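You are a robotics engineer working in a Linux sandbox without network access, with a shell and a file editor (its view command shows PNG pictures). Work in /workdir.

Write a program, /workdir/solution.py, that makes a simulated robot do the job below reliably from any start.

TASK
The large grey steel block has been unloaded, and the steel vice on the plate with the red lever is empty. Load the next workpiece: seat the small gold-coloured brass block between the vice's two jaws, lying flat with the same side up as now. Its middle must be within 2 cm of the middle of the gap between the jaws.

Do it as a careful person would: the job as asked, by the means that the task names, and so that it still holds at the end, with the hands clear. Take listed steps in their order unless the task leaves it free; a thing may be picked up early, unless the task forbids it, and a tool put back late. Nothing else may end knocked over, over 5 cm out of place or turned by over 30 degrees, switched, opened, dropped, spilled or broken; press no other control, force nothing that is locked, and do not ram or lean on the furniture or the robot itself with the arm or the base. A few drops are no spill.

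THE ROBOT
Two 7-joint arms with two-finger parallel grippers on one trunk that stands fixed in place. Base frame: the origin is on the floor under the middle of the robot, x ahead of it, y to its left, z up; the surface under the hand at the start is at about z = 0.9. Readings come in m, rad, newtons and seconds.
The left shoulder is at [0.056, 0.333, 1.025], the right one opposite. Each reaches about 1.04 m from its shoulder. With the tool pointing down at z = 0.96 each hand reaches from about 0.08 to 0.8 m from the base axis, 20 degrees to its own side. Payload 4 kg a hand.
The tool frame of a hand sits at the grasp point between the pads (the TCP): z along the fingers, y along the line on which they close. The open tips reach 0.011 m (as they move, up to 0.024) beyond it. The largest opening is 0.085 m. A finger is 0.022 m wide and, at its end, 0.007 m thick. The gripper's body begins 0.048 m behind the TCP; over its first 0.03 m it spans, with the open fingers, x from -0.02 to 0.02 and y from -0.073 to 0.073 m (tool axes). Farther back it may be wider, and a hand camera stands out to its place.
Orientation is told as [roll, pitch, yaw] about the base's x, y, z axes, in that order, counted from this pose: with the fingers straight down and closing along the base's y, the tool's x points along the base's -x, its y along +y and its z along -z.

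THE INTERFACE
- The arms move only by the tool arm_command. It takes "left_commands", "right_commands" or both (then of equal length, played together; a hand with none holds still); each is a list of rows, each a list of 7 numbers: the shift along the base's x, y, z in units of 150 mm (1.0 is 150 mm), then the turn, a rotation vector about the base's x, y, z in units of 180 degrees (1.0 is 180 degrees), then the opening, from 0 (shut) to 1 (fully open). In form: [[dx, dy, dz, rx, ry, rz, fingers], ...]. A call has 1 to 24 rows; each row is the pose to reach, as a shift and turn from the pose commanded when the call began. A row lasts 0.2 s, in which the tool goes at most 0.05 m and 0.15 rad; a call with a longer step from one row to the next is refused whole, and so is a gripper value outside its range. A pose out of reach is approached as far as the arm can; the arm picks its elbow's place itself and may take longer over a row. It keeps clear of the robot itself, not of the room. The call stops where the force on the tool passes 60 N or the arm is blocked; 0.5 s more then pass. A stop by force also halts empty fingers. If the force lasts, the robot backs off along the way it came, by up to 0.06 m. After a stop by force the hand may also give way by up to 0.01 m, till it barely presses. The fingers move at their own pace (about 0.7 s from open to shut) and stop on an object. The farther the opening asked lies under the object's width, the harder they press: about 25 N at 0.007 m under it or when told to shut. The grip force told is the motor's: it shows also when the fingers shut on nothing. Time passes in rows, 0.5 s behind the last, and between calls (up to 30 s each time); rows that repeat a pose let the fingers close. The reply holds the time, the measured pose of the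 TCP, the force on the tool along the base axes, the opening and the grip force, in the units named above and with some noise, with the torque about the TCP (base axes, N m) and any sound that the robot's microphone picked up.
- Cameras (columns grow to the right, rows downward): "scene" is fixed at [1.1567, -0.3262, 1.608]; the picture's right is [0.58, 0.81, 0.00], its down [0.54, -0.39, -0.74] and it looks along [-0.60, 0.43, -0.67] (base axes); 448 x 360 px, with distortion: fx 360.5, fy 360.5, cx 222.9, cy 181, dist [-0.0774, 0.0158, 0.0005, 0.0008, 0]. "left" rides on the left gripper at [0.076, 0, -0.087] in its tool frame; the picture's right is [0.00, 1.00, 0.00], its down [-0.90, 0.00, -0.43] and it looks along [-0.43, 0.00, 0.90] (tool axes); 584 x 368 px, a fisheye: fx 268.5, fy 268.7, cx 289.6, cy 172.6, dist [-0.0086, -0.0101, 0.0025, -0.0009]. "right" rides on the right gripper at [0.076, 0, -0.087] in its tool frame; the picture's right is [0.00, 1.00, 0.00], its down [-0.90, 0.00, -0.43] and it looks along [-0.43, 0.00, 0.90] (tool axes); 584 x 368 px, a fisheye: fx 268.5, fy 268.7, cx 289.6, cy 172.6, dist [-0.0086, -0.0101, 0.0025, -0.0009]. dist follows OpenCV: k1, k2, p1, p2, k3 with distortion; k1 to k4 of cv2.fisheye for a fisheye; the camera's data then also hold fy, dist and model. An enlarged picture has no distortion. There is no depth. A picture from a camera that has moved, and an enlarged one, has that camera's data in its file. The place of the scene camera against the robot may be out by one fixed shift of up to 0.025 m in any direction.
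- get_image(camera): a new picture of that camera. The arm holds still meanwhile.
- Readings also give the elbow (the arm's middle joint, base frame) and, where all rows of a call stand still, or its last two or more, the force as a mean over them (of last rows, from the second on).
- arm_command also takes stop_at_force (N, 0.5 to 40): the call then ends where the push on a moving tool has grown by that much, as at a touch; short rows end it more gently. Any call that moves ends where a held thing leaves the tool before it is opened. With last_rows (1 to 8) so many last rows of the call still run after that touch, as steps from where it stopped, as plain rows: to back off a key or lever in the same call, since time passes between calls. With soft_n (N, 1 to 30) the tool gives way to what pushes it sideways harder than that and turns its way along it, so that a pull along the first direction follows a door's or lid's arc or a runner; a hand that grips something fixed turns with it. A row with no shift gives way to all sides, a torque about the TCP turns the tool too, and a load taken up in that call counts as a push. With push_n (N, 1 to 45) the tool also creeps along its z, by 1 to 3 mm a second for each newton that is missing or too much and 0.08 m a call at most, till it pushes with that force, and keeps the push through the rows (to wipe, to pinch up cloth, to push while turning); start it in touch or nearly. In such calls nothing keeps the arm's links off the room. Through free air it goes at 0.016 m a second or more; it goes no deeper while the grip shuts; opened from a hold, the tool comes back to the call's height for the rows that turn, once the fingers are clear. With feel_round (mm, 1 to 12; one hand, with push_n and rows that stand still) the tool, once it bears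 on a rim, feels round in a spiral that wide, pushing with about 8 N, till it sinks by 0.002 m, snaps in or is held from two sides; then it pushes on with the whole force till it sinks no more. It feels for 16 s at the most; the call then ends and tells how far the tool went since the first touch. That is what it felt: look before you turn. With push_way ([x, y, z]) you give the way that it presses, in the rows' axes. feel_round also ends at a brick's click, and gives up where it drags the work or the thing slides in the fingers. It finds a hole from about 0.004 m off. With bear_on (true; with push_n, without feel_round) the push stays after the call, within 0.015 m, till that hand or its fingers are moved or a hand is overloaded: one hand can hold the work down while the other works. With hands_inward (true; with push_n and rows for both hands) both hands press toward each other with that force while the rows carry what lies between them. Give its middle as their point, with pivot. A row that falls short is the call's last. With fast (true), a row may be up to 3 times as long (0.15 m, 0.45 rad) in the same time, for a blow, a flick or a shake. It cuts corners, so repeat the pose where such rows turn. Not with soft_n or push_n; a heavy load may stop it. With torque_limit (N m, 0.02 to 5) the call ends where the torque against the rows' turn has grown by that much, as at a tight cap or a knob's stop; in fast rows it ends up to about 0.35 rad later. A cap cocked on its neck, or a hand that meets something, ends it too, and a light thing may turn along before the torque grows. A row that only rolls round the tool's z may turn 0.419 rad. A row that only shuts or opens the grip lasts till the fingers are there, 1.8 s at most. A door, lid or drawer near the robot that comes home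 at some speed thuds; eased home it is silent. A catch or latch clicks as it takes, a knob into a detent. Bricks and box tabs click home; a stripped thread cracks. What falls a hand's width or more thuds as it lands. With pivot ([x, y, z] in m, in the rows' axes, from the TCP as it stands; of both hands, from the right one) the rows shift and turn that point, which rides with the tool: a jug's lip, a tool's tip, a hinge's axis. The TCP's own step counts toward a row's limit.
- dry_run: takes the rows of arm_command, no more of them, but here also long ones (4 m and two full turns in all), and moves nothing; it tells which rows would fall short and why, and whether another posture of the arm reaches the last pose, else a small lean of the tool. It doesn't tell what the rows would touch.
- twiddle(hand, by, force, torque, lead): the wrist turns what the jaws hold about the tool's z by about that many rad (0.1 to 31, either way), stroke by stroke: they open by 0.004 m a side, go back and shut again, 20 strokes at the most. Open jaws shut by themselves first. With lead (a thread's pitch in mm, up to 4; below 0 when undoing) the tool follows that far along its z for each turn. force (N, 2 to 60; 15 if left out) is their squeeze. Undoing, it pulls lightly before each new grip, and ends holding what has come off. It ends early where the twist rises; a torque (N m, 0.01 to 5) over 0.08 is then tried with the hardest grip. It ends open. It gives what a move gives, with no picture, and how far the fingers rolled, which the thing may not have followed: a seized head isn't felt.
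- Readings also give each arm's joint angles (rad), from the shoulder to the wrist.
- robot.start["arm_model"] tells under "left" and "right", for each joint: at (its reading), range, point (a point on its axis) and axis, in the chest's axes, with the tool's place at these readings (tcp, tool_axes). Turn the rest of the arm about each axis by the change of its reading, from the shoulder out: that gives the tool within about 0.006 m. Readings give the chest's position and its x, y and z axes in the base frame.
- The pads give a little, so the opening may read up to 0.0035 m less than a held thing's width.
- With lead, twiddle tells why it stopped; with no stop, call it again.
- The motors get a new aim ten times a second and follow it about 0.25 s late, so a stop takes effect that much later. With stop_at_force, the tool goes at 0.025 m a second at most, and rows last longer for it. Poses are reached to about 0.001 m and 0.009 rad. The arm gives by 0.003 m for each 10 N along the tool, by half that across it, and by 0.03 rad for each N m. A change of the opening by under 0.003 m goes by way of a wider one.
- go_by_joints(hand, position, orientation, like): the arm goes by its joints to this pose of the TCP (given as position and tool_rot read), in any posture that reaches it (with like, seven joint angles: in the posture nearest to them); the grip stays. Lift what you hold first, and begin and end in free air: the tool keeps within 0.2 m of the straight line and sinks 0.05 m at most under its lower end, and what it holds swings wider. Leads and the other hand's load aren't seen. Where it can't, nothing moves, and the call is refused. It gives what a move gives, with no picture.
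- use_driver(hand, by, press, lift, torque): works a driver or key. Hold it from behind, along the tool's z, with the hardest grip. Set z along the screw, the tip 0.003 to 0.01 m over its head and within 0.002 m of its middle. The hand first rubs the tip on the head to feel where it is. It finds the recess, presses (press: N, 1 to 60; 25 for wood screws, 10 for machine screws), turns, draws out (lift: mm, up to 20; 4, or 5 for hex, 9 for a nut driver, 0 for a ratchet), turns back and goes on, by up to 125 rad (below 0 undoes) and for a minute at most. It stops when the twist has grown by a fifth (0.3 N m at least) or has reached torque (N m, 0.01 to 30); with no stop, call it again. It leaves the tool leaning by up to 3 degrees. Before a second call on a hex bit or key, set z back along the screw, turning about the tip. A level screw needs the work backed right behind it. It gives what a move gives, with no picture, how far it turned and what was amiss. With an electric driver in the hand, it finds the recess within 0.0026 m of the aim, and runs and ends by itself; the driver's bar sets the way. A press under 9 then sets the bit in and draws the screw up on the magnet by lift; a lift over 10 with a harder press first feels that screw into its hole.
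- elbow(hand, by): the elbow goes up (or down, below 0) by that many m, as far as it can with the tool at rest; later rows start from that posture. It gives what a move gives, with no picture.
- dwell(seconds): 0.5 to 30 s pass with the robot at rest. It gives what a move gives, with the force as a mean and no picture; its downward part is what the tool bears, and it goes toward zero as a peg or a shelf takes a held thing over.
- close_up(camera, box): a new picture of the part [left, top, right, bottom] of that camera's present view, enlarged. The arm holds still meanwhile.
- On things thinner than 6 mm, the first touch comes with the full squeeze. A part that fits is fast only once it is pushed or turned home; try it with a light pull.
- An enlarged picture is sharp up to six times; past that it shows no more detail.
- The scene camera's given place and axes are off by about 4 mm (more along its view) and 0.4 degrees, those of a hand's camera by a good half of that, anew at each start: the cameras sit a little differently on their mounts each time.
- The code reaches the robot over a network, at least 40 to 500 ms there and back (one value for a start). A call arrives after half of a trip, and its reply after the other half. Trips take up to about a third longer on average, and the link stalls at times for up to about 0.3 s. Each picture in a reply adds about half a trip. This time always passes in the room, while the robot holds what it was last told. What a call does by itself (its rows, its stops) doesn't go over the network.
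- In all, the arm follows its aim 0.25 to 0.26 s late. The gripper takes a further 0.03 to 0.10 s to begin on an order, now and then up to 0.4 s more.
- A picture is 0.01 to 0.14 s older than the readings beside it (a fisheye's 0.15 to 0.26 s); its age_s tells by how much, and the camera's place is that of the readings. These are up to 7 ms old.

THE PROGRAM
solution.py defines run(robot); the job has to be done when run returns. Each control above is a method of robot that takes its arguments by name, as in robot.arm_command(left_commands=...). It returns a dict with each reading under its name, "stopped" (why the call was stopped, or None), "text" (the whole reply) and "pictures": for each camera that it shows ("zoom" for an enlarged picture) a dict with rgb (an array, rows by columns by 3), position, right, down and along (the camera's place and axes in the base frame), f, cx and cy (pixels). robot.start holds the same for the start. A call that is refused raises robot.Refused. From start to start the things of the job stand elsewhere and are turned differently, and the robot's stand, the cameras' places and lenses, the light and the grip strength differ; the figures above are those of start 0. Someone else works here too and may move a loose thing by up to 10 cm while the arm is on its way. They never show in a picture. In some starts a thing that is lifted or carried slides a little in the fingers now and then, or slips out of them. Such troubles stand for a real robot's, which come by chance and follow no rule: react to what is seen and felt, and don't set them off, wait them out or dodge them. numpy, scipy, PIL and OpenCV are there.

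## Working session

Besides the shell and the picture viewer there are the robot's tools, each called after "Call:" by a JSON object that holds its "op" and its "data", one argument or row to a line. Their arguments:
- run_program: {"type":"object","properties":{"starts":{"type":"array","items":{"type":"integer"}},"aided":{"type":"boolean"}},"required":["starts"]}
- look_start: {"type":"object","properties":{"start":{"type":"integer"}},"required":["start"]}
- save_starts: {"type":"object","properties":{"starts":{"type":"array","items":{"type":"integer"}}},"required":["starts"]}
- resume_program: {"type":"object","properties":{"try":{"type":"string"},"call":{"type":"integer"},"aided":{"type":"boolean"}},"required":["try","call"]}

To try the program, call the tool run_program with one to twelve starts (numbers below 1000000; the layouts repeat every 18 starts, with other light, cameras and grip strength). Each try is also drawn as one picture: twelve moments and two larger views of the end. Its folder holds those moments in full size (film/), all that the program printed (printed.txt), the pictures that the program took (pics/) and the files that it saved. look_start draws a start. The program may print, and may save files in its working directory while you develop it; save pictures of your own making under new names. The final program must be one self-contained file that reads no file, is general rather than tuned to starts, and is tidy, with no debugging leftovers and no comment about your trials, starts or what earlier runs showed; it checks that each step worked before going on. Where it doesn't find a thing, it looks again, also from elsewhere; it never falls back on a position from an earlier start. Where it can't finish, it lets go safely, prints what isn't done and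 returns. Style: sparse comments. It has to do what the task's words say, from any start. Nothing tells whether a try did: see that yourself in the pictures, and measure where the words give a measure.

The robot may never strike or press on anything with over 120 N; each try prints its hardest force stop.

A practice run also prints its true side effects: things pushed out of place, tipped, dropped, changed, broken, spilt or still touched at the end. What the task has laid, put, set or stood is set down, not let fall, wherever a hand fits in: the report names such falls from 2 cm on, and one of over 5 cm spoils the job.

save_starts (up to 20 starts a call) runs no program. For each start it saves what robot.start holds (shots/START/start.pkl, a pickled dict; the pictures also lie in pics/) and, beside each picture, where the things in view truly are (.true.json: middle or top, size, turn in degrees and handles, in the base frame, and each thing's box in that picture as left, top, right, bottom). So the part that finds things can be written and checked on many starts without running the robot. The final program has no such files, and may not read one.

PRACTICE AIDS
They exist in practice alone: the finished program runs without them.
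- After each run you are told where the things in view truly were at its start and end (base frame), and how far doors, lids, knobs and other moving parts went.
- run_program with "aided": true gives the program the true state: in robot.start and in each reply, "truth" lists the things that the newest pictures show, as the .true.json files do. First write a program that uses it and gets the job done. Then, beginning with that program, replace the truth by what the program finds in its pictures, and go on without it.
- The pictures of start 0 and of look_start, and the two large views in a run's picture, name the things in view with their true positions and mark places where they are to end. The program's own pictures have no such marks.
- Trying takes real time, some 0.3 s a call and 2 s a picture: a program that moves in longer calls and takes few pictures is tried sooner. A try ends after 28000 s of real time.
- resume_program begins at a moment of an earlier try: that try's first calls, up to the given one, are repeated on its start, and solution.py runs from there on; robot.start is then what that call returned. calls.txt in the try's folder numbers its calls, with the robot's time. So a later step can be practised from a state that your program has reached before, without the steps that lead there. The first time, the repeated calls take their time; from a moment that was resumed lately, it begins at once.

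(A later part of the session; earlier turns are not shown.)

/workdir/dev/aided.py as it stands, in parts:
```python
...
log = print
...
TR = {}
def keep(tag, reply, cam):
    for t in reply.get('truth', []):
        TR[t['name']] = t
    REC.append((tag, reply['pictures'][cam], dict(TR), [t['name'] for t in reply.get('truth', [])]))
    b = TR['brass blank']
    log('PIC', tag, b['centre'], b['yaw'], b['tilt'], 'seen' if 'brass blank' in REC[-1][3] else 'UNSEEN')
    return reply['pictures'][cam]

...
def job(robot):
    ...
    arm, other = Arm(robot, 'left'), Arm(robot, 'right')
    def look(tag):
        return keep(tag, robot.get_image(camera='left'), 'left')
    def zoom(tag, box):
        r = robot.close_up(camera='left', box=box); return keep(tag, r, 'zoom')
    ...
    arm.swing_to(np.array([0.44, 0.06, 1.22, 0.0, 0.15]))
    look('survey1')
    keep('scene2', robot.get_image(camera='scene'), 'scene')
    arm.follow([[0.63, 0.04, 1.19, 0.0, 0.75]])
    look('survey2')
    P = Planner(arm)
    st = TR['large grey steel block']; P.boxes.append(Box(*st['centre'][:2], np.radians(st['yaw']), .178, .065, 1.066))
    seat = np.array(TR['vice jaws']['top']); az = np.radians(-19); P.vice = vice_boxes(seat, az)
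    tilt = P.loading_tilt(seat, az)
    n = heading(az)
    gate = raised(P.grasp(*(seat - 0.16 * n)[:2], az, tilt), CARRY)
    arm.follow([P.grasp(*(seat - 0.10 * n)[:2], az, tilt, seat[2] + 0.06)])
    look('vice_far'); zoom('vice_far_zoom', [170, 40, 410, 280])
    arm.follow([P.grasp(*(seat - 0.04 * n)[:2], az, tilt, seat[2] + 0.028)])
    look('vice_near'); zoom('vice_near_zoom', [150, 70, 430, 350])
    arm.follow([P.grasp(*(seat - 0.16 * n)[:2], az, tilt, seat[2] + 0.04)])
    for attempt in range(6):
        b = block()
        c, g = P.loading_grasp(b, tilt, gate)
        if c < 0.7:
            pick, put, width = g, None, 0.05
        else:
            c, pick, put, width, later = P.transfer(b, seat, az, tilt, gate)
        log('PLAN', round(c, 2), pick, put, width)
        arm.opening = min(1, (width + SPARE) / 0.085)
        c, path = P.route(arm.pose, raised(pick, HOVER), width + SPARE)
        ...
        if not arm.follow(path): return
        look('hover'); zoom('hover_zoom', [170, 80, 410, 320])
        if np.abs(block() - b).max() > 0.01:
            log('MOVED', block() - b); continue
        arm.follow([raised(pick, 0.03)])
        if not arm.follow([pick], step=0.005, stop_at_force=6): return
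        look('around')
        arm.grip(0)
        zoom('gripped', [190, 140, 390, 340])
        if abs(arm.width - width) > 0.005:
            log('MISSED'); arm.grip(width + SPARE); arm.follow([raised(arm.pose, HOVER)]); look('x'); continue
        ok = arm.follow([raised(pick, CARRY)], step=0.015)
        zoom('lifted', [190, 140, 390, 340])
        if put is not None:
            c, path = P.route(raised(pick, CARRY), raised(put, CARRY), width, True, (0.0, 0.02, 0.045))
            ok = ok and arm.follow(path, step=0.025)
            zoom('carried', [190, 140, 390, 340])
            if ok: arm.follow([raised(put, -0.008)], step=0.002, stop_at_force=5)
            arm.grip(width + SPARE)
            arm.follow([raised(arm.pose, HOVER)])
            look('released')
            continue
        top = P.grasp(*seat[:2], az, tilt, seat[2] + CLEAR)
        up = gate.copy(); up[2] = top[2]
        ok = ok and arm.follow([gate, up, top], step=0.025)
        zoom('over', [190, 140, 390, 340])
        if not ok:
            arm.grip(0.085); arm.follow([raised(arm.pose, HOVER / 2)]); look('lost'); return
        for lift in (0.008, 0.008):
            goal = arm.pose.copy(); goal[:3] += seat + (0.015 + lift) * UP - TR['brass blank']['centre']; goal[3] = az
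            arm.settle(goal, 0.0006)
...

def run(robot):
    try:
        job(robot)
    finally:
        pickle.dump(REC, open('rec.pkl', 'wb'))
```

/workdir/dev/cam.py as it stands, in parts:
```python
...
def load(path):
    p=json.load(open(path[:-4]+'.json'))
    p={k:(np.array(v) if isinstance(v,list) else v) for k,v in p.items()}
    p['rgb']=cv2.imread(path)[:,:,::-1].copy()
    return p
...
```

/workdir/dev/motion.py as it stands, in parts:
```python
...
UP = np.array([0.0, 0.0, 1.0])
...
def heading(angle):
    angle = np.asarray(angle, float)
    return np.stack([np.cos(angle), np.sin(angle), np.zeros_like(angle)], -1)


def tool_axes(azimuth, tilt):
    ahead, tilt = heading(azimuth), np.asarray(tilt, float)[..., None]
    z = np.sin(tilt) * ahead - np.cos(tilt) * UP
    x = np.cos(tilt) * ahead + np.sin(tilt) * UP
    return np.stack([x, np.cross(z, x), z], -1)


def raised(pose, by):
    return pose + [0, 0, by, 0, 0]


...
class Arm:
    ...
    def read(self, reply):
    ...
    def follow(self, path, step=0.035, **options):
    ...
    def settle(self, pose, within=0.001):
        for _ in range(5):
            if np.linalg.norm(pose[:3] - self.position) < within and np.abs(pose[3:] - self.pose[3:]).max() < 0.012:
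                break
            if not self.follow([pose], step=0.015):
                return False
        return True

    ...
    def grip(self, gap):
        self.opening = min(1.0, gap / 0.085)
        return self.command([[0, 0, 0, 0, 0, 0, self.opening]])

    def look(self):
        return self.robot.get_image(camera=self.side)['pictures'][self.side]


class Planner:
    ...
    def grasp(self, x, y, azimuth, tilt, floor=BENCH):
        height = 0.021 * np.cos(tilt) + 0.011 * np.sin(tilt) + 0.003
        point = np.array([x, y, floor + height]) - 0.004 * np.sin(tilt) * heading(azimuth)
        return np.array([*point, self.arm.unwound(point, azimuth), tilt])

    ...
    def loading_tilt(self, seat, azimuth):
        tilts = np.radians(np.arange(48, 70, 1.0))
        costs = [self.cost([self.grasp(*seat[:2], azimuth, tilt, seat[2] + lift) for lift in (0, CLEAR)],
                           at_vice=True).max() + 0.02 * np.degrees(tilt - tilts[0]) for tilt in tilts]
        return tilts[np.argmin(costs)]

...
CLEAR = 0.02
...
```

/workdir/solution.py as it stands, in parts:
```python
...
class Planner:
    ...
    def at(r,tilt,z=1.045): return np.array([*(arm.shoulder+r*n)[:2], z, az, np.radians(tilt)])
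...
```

```bash
cd /workdir; python3 -c "
import pickle,json
R=pickle.load(open('runs/007_start0/rec.pkl','rb'))
print([r[0] for r in R])
for k,v in R[-1][2].items(): print(v)
print({k:v for k,v in R[3][1].items() if k!='rgb'})
"; cat runs/007_start0/printed.txt | cut -c1-230 | tail -60
```

```text
['start_scene', 'start_left', 'start_right', 'survey1', 'scene2', 'survey2', 'vice_far', 'vice_far_zoom', 'vice_near', 'vice_near_zoom', 'hover', 'hover_zoom', 'around', 'gripped', 'lifted', 'carried', 'released', 'hover', 'hover_zoom', 'around', 'gripped', 'lifted', 'over', 'above', 'above', 'touch', 'let_go', 'check', 'end']
{'name': 'brass blank', 'centre': [0.951, 0.052, 1.024], 'size': [0.06, 0.05, 0.03], 'yaw': -19.0, 'tilt': 10, 'foot_top_z': [1.004, 1.044]}
{'name': 'vice jaws', 'top': [0.95, 0.05, 1.012], 'size': [0.12, 0.064], 'yaw': -109.0}
{'name': 'large grey steel block', 'centre': [0.38, 0.35, 0.983], 'size': [0.178, 0.065, 0.166], 'yaw': -90.0, 'tilt': 0, 'foot_top_z': [0.9, 1.066]}
{'name': 'red T-handle vice wrench', 'centre': [0.599, -0.053, 0.912], 'size': [0.11, 0.152, 0.025], 'yaw': -85.0, 'tilt': 1, 'foot_top_z': [0.899, 0.925]}
{'name': 'swarf curl', 'centre': [0.57, -0.172, 0.909], 'size': [0.024, 0.01, 0.011], 'yaw': -99.0, 'tilt': 0, 'foot_top_z': [0.904, 0.915]}
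{'name': 'blue shop rag', 'centre': [0.622, 0.418, 0.901], 'corners': [[0.732, 0.314, 0.901], [0.726, 0.531, 0.901], [0.506, 0.527, 0.901], [0.512, 0.309, 0.901]], 'top_z': 0.902}
{'name': 'swarf tin', 'centre': [0.59, -0.172, 0.925], 'size': [0.09, 0.088, 0.05], 'yaw': -90.0, 'tilt': 0, 'foot_top_z': [0.9, 0.95]}
{'name': 'front vice jaw', 'centre': [0.91, 0.064, 0.996], 'moves': 'slides', 'axis': [0.95, -0.33, 0.0], 'now': 0.0004, 'shut_open': [-0.012, 0.022]}
{'name': 'red plate lock lever', 'centre': [0.881, -0.076, 0.923], 'handles': [[0.856, -0.098, 0.924]], 'moves': 'turns', 'axis': [0.0, 0.0, 1.0], 'pivot': [0.917, -0.045, 0.92], 'now': 0.0, 'shut_open': [0.0, 60.0]}
{'name': 'brass vice spindle', 'centre': [0.947, 0.051, 0.969], 'handles': [[0.882, 0.073, 0.969]], 'moves': 'turns', 'axis': [-0.95, 0.33, 0.0], 'pivot': [0.95, 0.05, 0.969], 'now': -64.8, 'shut_open': [-3960.0, 2160.0]}
{'name': 'steel centring vice', 'centre': [0.95, 0.05, 0.945], 'size': [0.125, 0.138, 0.079], 'yaw': -109.0, 'tilt': 0, 'foot_top_z': [0.906, 0.985]}
{'name': 'back vice jaw', 'centre': [0.99, 0.036, 0.996], 'moves': 'slides', 'axis': [-0.95, 0.33, 0.0], 'now': 0.0004, 'shut_open': [-0.012, 0.022]}
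{'name': 'aluminium blank', 'centre': [0.76, -0.292, 0.92], 'size': [0.09, 0.065, 0.04], 'yaw': -86.0, 'tilt': 0, 'foot_top_z': [0.9, 0.94]}
{'name': 'paint brush', 'centre': [0.58, -0.362, 0.908], 'size': [0.22, 0.051, 0.017], 'yaw': -82.0, 'tilt': 0, 'foot_top_z': [0.9, 0.917], 'handles': [[0.571, -0.298, 0.908]]}
{'position': array([0.5029, 0.0597, 1.3173]), 'right': array([-7.0e-04, -1.0e+00, -3.2e-03]), 'down': array([-9.569e-01, -3.000e-04,  2.903e-01]), 'along': array([-0.2903,  0.0032, -0.9569]), 'f': 268.5, 'cx': 289.6, 'cy': 172.6, 'fy': 268.7, 'dist': array([-0.0086, -0.0101,  0.0025, -0.0009]), 'model': 'fisheye', 'age_s': 0.183}
PIC scene2 [0.365, 0.137, 0.915] -39.0 0 seen
   cmd 10 [0.6299 0.0397 1.1911 0.0002 0.75  ] q [ 0.848  0.358  0.267  1.225  0.389  0.972 -0.749] elbow [0.1606, 0.2212, 1.419] F [ 0.  -0.9 -0.1] w 0.0851 None
PIC survey2 [0.365, 0.137, 0.915] -39.0 0 seen
   cmd 12 [ 0.8534  0.0854  1.0927 -0.3269  1.084 ] q [ 0.209  0.686 -0.138  1.26   0.276  0.119 -0.19 ] elbow [0.3213, 0.2784, 1.3498] F [-0.3 -0.2 -0.5] w 0.0851 None
PIC vice_far [0.365, 0.137, 0.915] -39.0 0 seen
PIC vice_far_zoom [0.365, 0.137, 0.915] -39.0 0 seen
   cmd 6 [ 0.9071  0.0641  1.0636 -0.3338  1.08  ] q [ 0.213  0.857 -0.173  1.025  0.278  0.192 -0.157] elbow [0.3701, 0.2661, 1.2998] F [-0.5 -1.   0.5] w 0.0851 None
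PIC vice_near [0.365, 0.137, 0.915] -39.0 0 seen
PIC vice_near_zoom [0.365, 0.137, 0.915] -39.0 0 seen
   cmd 8 [ 0.7957  0.1027  1.0741 -0.3338  1.08  ] q [ 0.218  0.572 -0.094  1.532  0.257 -0.044 -0.195] elbow [0.2843, 0.2861, 1.378] F [ 0.   0.9 -0.3] w 0.0851 None
PLAN 0.0 [ 0.365   0.137   0.924  -0.6807  0.    ] [ 0.6084  0.0407  0.924  -0.3316  0.    ] 0.05
route 0.0 1.0741
   cmd 17 [ 0.3643  0.136   0.9839 -0.6826 -0.    ] q [ 0.072  0.248 -0.604  1.838  0.155  1.105 -0.051] elbow [0.1572, 0.3306, 1.4345] F [ 0.4 -0.1  0.7] w 0.0744 None
PIC hover [0.365, 0.137, 0.915] -39.0 0 seen
PIC hover_zoom [0.365, 0.137, 0.915] -39.0 0 seen
   cmd 3 [ 0.3644  0.1367  0.9545 -0.6826 -0.    ] q [ 0.091  0.286 -0.59   1.897  0.185  1.012 -0.079] elbow [0.1753, 0.3251, 1.4296] F [-0.2 -0.9 -0.5] w 0.0744 None
   cmd 11 [ 0.3664  0.1372  0.9244 -0.6826 -0.    ] q [ 0.113  0.337 -0.569  1.948  0.225  0.92  -0.113] elbow [0.1942, 0.3187, 1.422] F [ 0.   0.6 -0.6] w 0.0744 None
PIC around [0.365, 0.137, 0.915] -39.0 0 seen
   cmd 1 [ 0.3662  0.137   0.9246 -0.6826 -0.    ] q [ 0.113  0.337 -0.569  1.948  0.225  0.922 -0.113] elbow [0.1942, 0.3187, 1.422] F [ 0.7 -0.2  0.6] w 0.0501 None
PIC gripped [0.365, 0.138, 0.915] -39.0 0 seen
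   cmd 6 [ 0.3651  0.1371  0.9418 -0.6826 -0.    ] q [ 0.101  0.305 -0.579  1.92   0.199  0.972 -0.089] elbow [0.1818, 0.3218, 1.4299] F [ 0.8  0.4 -6.5] w 0.0501 None
PIC lifted [0.364, 0.138, 0.932] -39.0 0 seen
   cmd 15 [ 0.6094  0.0411  0.9408 -0.3286  0.005 ] q [ 0.33   0.862 -0.387  0.92   0.295  1.4   -0.312] elbow [0.3623, 0.2324, 1.2979] F [-0.6 -0.1 -7.2] w 0.0501 None
PIC carried [0.608, 0.042, 0.931] -19.0 0 seen
   cmd 17 [ 0.6076  0.0413  0.9243 -0.3276 -0.003 ] q [ 0.33   0.876 -0.382  0.944  0.297  1.37  -0.316] elbow [0.3654, 0.2333, 1.2962] F [-0.4  0.  -3.5] w 0.0501 stopped in row 13 (left hand): the force on the tool changed by as
   cmd 1 [ 0.6078  0.0413  0.9244 -0.3276 -0.003 ] q [ 0.33   0.876 -0.382  0.944  0.297  1.37  -0.316] elbow [0.3654, 0.2333, 1.2962] F [0.2 0.3 0.3] w 0.075 None
   cmd 6 [ 0.6088  0.0406  0.9855 -0.3276 -0.003 ] q [ 0.351  0.848 -0.379  0.796  0.281  1.538 -0.29 ] elbow [0.3576, 0.2261, 1.3033] F [-0.7  0.2 -0.2] w 0.075 None
PIC released [0.607, 0.042, 0.915] -19.0 0 seen
PLAN 0.11 [ 0.6037  0.0431  0.9226 -0.3316  1.0821] None 0.05
route 0.02 0.9855
   cmd 14 [ 0.6032  0.0436  0.9821 -0.3301  1.084 ] q [ 1.37   0.716  1.127  2.178  0.473 -0.599 -0.984] elbow [0.1251, 0.057, 1.3391] F [0.3 1.1 0. ] w 0.075 None
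PIC hover [0.607, 0.042, 0.915] -19.0 0 seen
PIC hover_zoom [0.607, 0.042, 0.915] -19.0 0 seen
   cmd 3 [ 0.6046  0.0431  0.9521 -0.3301  1.084 ] q [ 1.337  0.803  1.094  2.197  0.407 -0.682 -0.977] elbow [0.1405, 0.0321, 1.3144] F [ 0.2  0.7 -0.3] w 0.075 None
   cmd 10 [ 0.6024  0.0436  0.9223 -0.3321  1.084 ] q [ 1.319  0.892  1.072  2.22   0.346 -0.766 -0.983] elbow [0.1501, 0.0105, 1.2884] F [-0.5  0.  -0.4] w 0.075 None
PIC around [0.607, 0.042, 0.915] -19.0 0 seen
   cmd 1 [ 0.6024  0.0434  0.9225 -0.3301  1.084 ] q [ 1.319  0.892  1.072  2.218  0.346 -0.764 -0.983] elbow [0.1501, 0.0105, 1.2884] F [ 0.4 -0.3 -1.2] w 0.0499 None
PIC gripped [0.607, 0.042, 0.915] -19.0 0 seen
   cmd 6 [ 0.6043  0.0424  0.94   -0.3327  1.079 ] q [ 1.326  0.834  1.082  2.201  0.389 -0.707 -0.981] elbow [0.1424, 0.0281, 1.3053] F [-0.1  0.2 -7.8] w 0.0499 None
PIC lifted [0.609, 0.041, 0.932] -19.0 0 seen
   cmd 14 [ 0.7949  0.1042  0.9769 -0.3327  1.079 ] q [ 0.794  0.853  0.876  1.667  0.855 -0.592 -1.257] elbow [0.2888, 0.1071, 1.2993] F [-0.6 -0.6 -7.2] w 0.0499 None
   cmd 14 [ 0.9471  0.0504  1.0346 -0.3325  1.061 ] q [ 0.574  1.084  0.887  0.813  1.751 -0.543 -2.396] elbow [0.379, 0.1336, 1.2165] F [-1.2 -0.4 -7.2] w 0.0499 None
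PIC over [0.952, 0.049, 1.026] -19.0 1 seen
   cmd 3 [ 0.947   0.0507  1.0347 -0.3281  1.06  ] q [ 0.576  1.086  0.892  0.813  1.758 -0.545 -2.405] elbow [0.377, 0.1354, 1.2183] F [ 0.9 -0.1 -5.7] w 0.0499 stopped in row 3 (left hand): the arm was blocked; the commanded pos
PIC above [0.952, 0.049, 1.027] -19.0 1 seen
   cmd 3 [ 0.947   0.0506  1.0348 -0.3284  1.054 ] q [ 0.576  1.086  0.899  0.808  1.763 -0.552 -2.417] elbow [0.3799, 0.1313, 1.216] F [ 7.  -2.4 -7.2] w 0.0499 None
   cmd 3 [ 0.9466  0.051   1.036  -0.3319  1.054 ] q [ 0.574  1.082  0.895  0.81   1.759 -0.555 -2.412] elbow [0.3802, 0.1338, 1.2155] F [11.4 -3.5 -6.5] w 0.0499 None
   cmd 3 [ 0.9447  0.0515  1.0389 -0.3348  1.061 ] q [ 0.576  1.072  0.885  0.827  1.747 -0.548 -2.386] elbow [0.3756, 0.1305, 1.221] F [ 9.8 -4.1 -5.7] w 0.0499 None
   cmd 3 [ 0.9441  0.0519  1.0404 -0.3342  1.054 ] q [ 0.576  1.072  0.894  0.82   1.758 -0.56  -2.403] elbow [0.3756, 0.1305, 1.221] F [ 8.3 -2.3 -6.5] w 0.0499 None
   cmd 3 [ 0.9441  0.0521  1.0395 -0.3339  1.052 ] q [ 0.574  1.073  0.894  0.817  1.758 -0.564 -2.407] elbow [0.3751, 0.1348, 1.2204] F [ 3.6 -1.5 -7.2] w 0.0499 None
PIC above [0.95, 0.05, 1.029] -19.0 8 seen
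   cmd 11 [ 0.9442  0.0528  1.0368 -0.3313  1.072 ] q [ 0.576  1.066  0.862  0.85   1.719 -0.522 -2.34 ] elbow [0.3762, 0.1349, 1.2234] F [ 2.7 -0.9 -7.3] w 0.0499 stopped in row 7 (left hand): the force on the tool changed by as 
PIC touch [0.95, 0.051, 1.027] -19.0 9 seen
   cmd 1 [ 0.9436  0.0535  1.0402 -0.3218  1.08  ] q [ 0.581  1.061  0.862  0.862  1.714 -0.51  -2.337] elbow [0.3704, 0.1337, 1.2255] F [-0.3 -0.8 -0.5] w 0.071 None
PIC let_go [0.951, 0.052, 1.024] -19.0 10 seen
   cmd 7 [ 0.9086  0.0631  1.064  -0.3345  1.084 ] q [ 0.623  0.939  0.817  1.044  1.658 -0.49  -2.168] elbow [0.3438, 0.1352, 1.2677] F [0.3 0.  0.2] w 0.071 None
   cmd 1 [ 0.9086  0.0631  1.0639 -0.3365  1.084 ] q [ 0.623  0.941  0.817  1.042  1.658 -0.49  -2.168] elbow [0.3438, 0.1352, 1.2677] F [-0.3  0.4  0. ] w 0.0853 None
PIC check [0.951, 0.052, 1.024] -19.0 10 seen
   cmd 9 [ 0.7584  0.1164  1.1142 -0.3357  1.086 ] q [ 0.791  0.517  0.785  1.637  1.442 -0.386 -1.641] elbow [0.2151, 0.1828, 1.3887] F [ 0.   0.6 -0.5] w 0.0853 None
PIC end [0.951, 0.052, 1.024] -19.0 10 seen
```

```bash
cd /workdir; cat dev/mont.py; python3 dev/mont.py /tmp/m.png 2 1.0 runs/007_start0/pics/006_left.png runs/007_start0/pics/009_left.png runs/007_start1/pics/006_left.png runs/007_start1/pics/009_left.png
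```

```text
import sys, glob
from PIL import Image
def mont(files, out, cols=3, scale=1.0):
    ims=[Image.open(f).convert('RGB') for f in files]
    ims=[i.resize((int(i.width*scale),int(i.height*scale)),Image.LANCZOS) for i in ims]
    w=max(i.width for i in ims); h=max(i.height for i in ims)
    m=Image.new('RGB',(w*min(cols,len(ims)),h*((len(ims)+cols-1)//cols)))
    for k,i in enumerate(ims): m.paste(i,(w*(k%cols),h*(k//cols)))
    m.save(out)
if __name__=='__main__':
    mont(sys.argv[4:], sys.argv[1], int(sys.argv[2]), float(sys.argv[3]))
```

View /tmp/m.png

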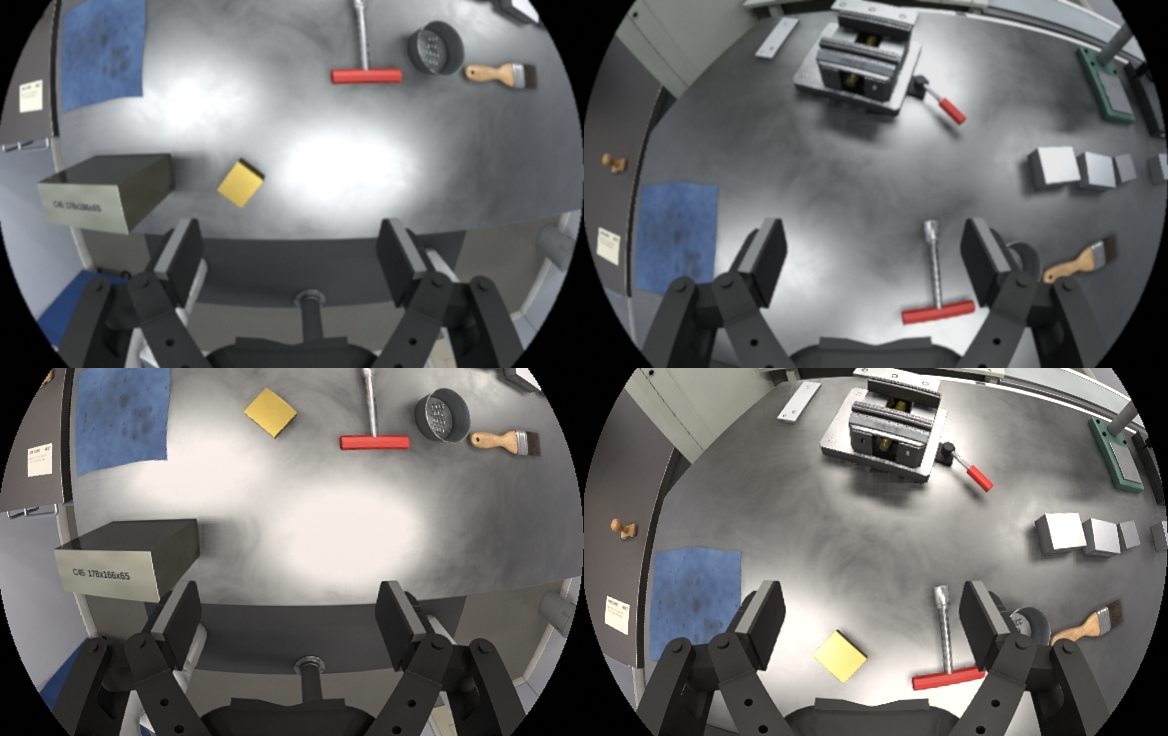

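```bash
cd /workdir; python3 dev/mont.py /tmp/m.png 3 0.8 runs/007_start0/pics/0{13,16,41,48,54,57}_*.png
```

```text
(no output)
```

View /tmp/m.png

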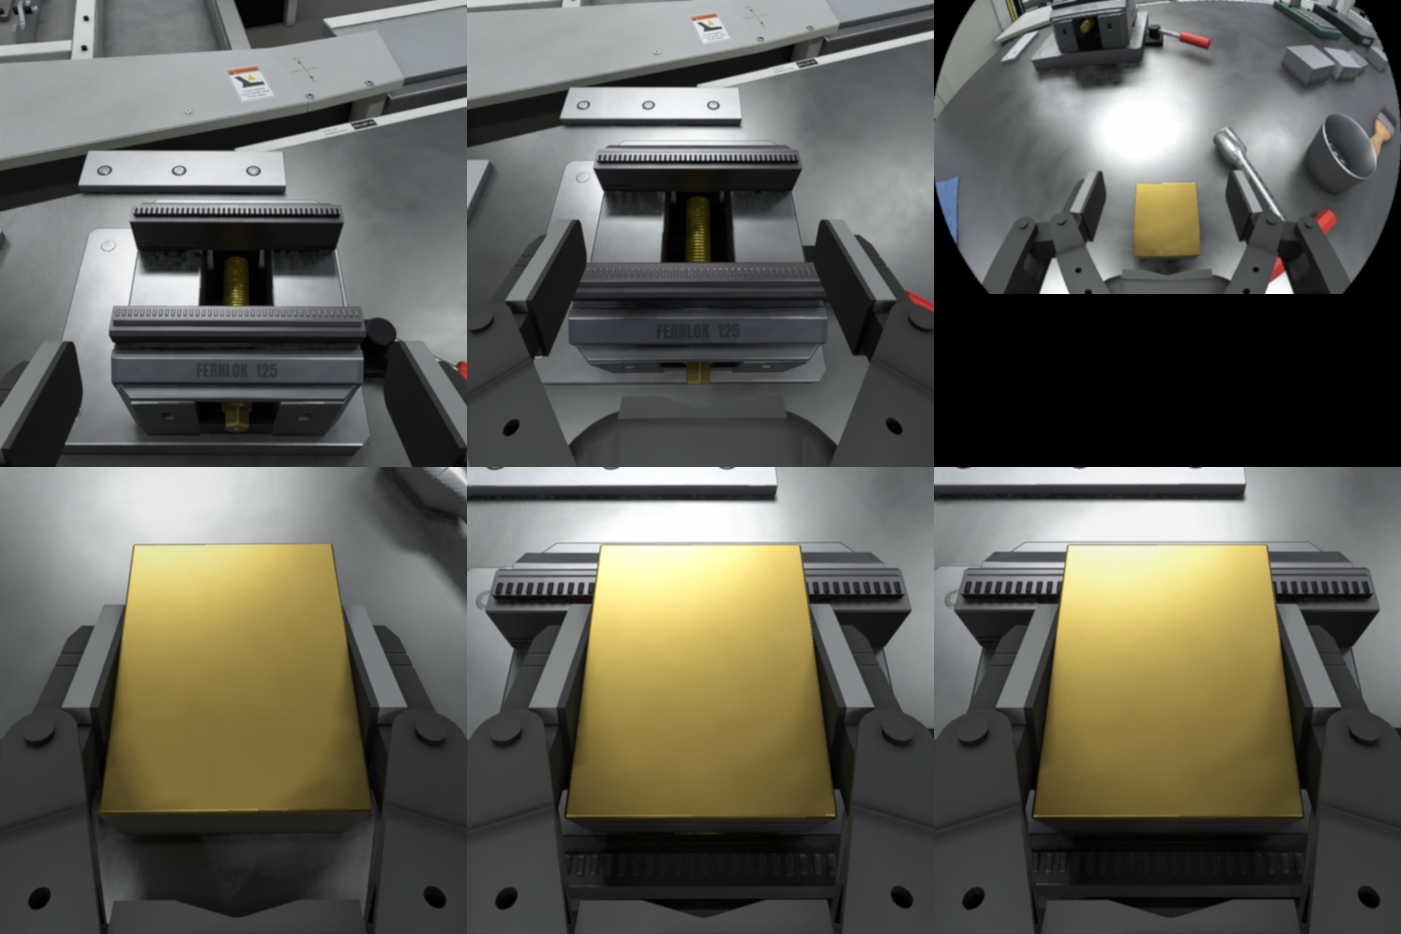

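```bash
cd /workdir; python3 - <<'E'
s=open('dev/aided.py').read()
a=s.index("        top = P.grasp(*seat[:2], az, tilt, seat[2] + CLEAR)")
b=s.index("def run(robot):")
s=s[:a]+'''        def at(u, h, pitch=0.0):
            t = level + np.radians(pitch)
            return np.array([*(seat + u * n + (0.015 + h) * UP - tool_axes(az, t) @ offset), az, t])
        up = gate.copy(); up[2] = at(0, 0.012)[2]
        ok = ok and arm.follow([gate, up, at(-0.11, 0.012, 1.5)], step=0.025)
        look('before'); zoom('before_zoom', [190, 140, 390, 340])
        if arm.width < 0.04:
            log('LOST'); arm.grip(0.085); arm.follow([raised(arm.pose, 0.05)]); look('lost'); continue
        arm.settle(at(-0.08, 0.0065, 1.5))
        zoom('before2', [190, 140, 390, 340])
        arm.follow([at(0, 0.0065, 1.5)], step=0.005, stop_at_force=7)
        zoom('over', [190, 140, 390, 340])
        for k in range(4):
            goal = at(0, 0.005)
            err = goal - arm.pose
            log('ERR', err @ np.r_[n, 0, 0], err)
            if abs(err[:3] @ n) < 0.0004 and abs(err[3:]).max() < 0.008: break
            goal[2] = arm.pose[2]
            arm.follow([goal], step=0.005)
        zoom('above', [190, 140, 390, 340])
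        goal = arm.pose.copy(); goal[2] = at(0, -0.012)[2]
        arm.follow([goal], step=0.0015, stop_at_force=8)
        log('TOUCH', arm.pose - at(0, 0), (arm.pose - at(0, 0))[:3] @ n, arm.reply['left_moment'])
        zoom('touch', [190, 140, 390, 340])
        arm.grip(0.07)
        zoom('let_go', [190, 140, 390, 340])
        arm.follow([P.grasp(*(seat - 0.04 * n)[:2], az, tilt, seat[2] + 0.03)], step=0.015)
        arm.grip(0.085)
        zoom('check', [150, 70, 430, 350])
        arm.follow([P.grasp(*(seat - 0.2 * n)[:2], az, tilt, seat[2] + 0.08)])
        look('end')
        return

'''+s[b:]
s=s.replace("""        zoom('gripped', [190, 140, 390, 340])
""","""        zoom('gripped', [190, 140, 390, 340])
        offset = arm.axes.T @ (np.array(TR['brass blank']['centre']) - arm.position); offset[1] = 0; level = arm.pose[4]
""")
s=s.replace("""    tilt = P.loading_tilt(seat, az)
""","""    tilt = P.loading_tilt(seat, az)
    def clutter(c):
        d = np.full(c.shape[:-1], 1.0)
        for t in TR.values():
            if 'size' in t and 'foot_top_z' in t and t['name'] not in ('brass blank', 'steel centring vice'):
                a = c - t['centre']; y = np.radians(t['yaw'])
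                d = np.minimum(d, np.hypot(np.maximum(0, abs(a @ heading(y)) - t['size'][0] / 2), np.maximum(0, abs(a @ heading(y + np.pi / 2)) - t['size'][1] / 2)))
        return d
    P.clutter = clutter
""")
s=s.replace("""            zoom('carried', [190, 140, 390, 340])
""","""            zoom('carried', [190, 140, 390, 340])
            if arm.width < 0.04:
                log('LOST'); arm.grip(0.085); arm.follow([raised(arm.pose, 0.05)]); look('lost'); continue
""")
s=s.replace("""        if put is not None:
            c, path""","""        if arm.width < 0.04:
            log('LOST'); arm.grip(0.085); arm.follow([raised(arm.pose, 0.05)]); look('lost'); continue
        if put is not None:
            c, path""")
s=s.replace("dict(TR), [t['name'] for t in reply.get('truth', [])]))","dict(TR), [t['name'] for t in reply.get('truth', [])], dict(pose=ARM[0].pose.copy(), axes=ARM[0].axes.copy(), width=ARM[0].width) if ARM else None))")
s=s.replace("TR = {}","TR = {}\nARM = []").replace("    def look(tag):","    ARM.append(arm)\n    def look(tag):")
open('dev/aided.py','w').write(s)
E
cat dev/motion.py dev/aided.py > solution.py
```

```text
(no output)
```

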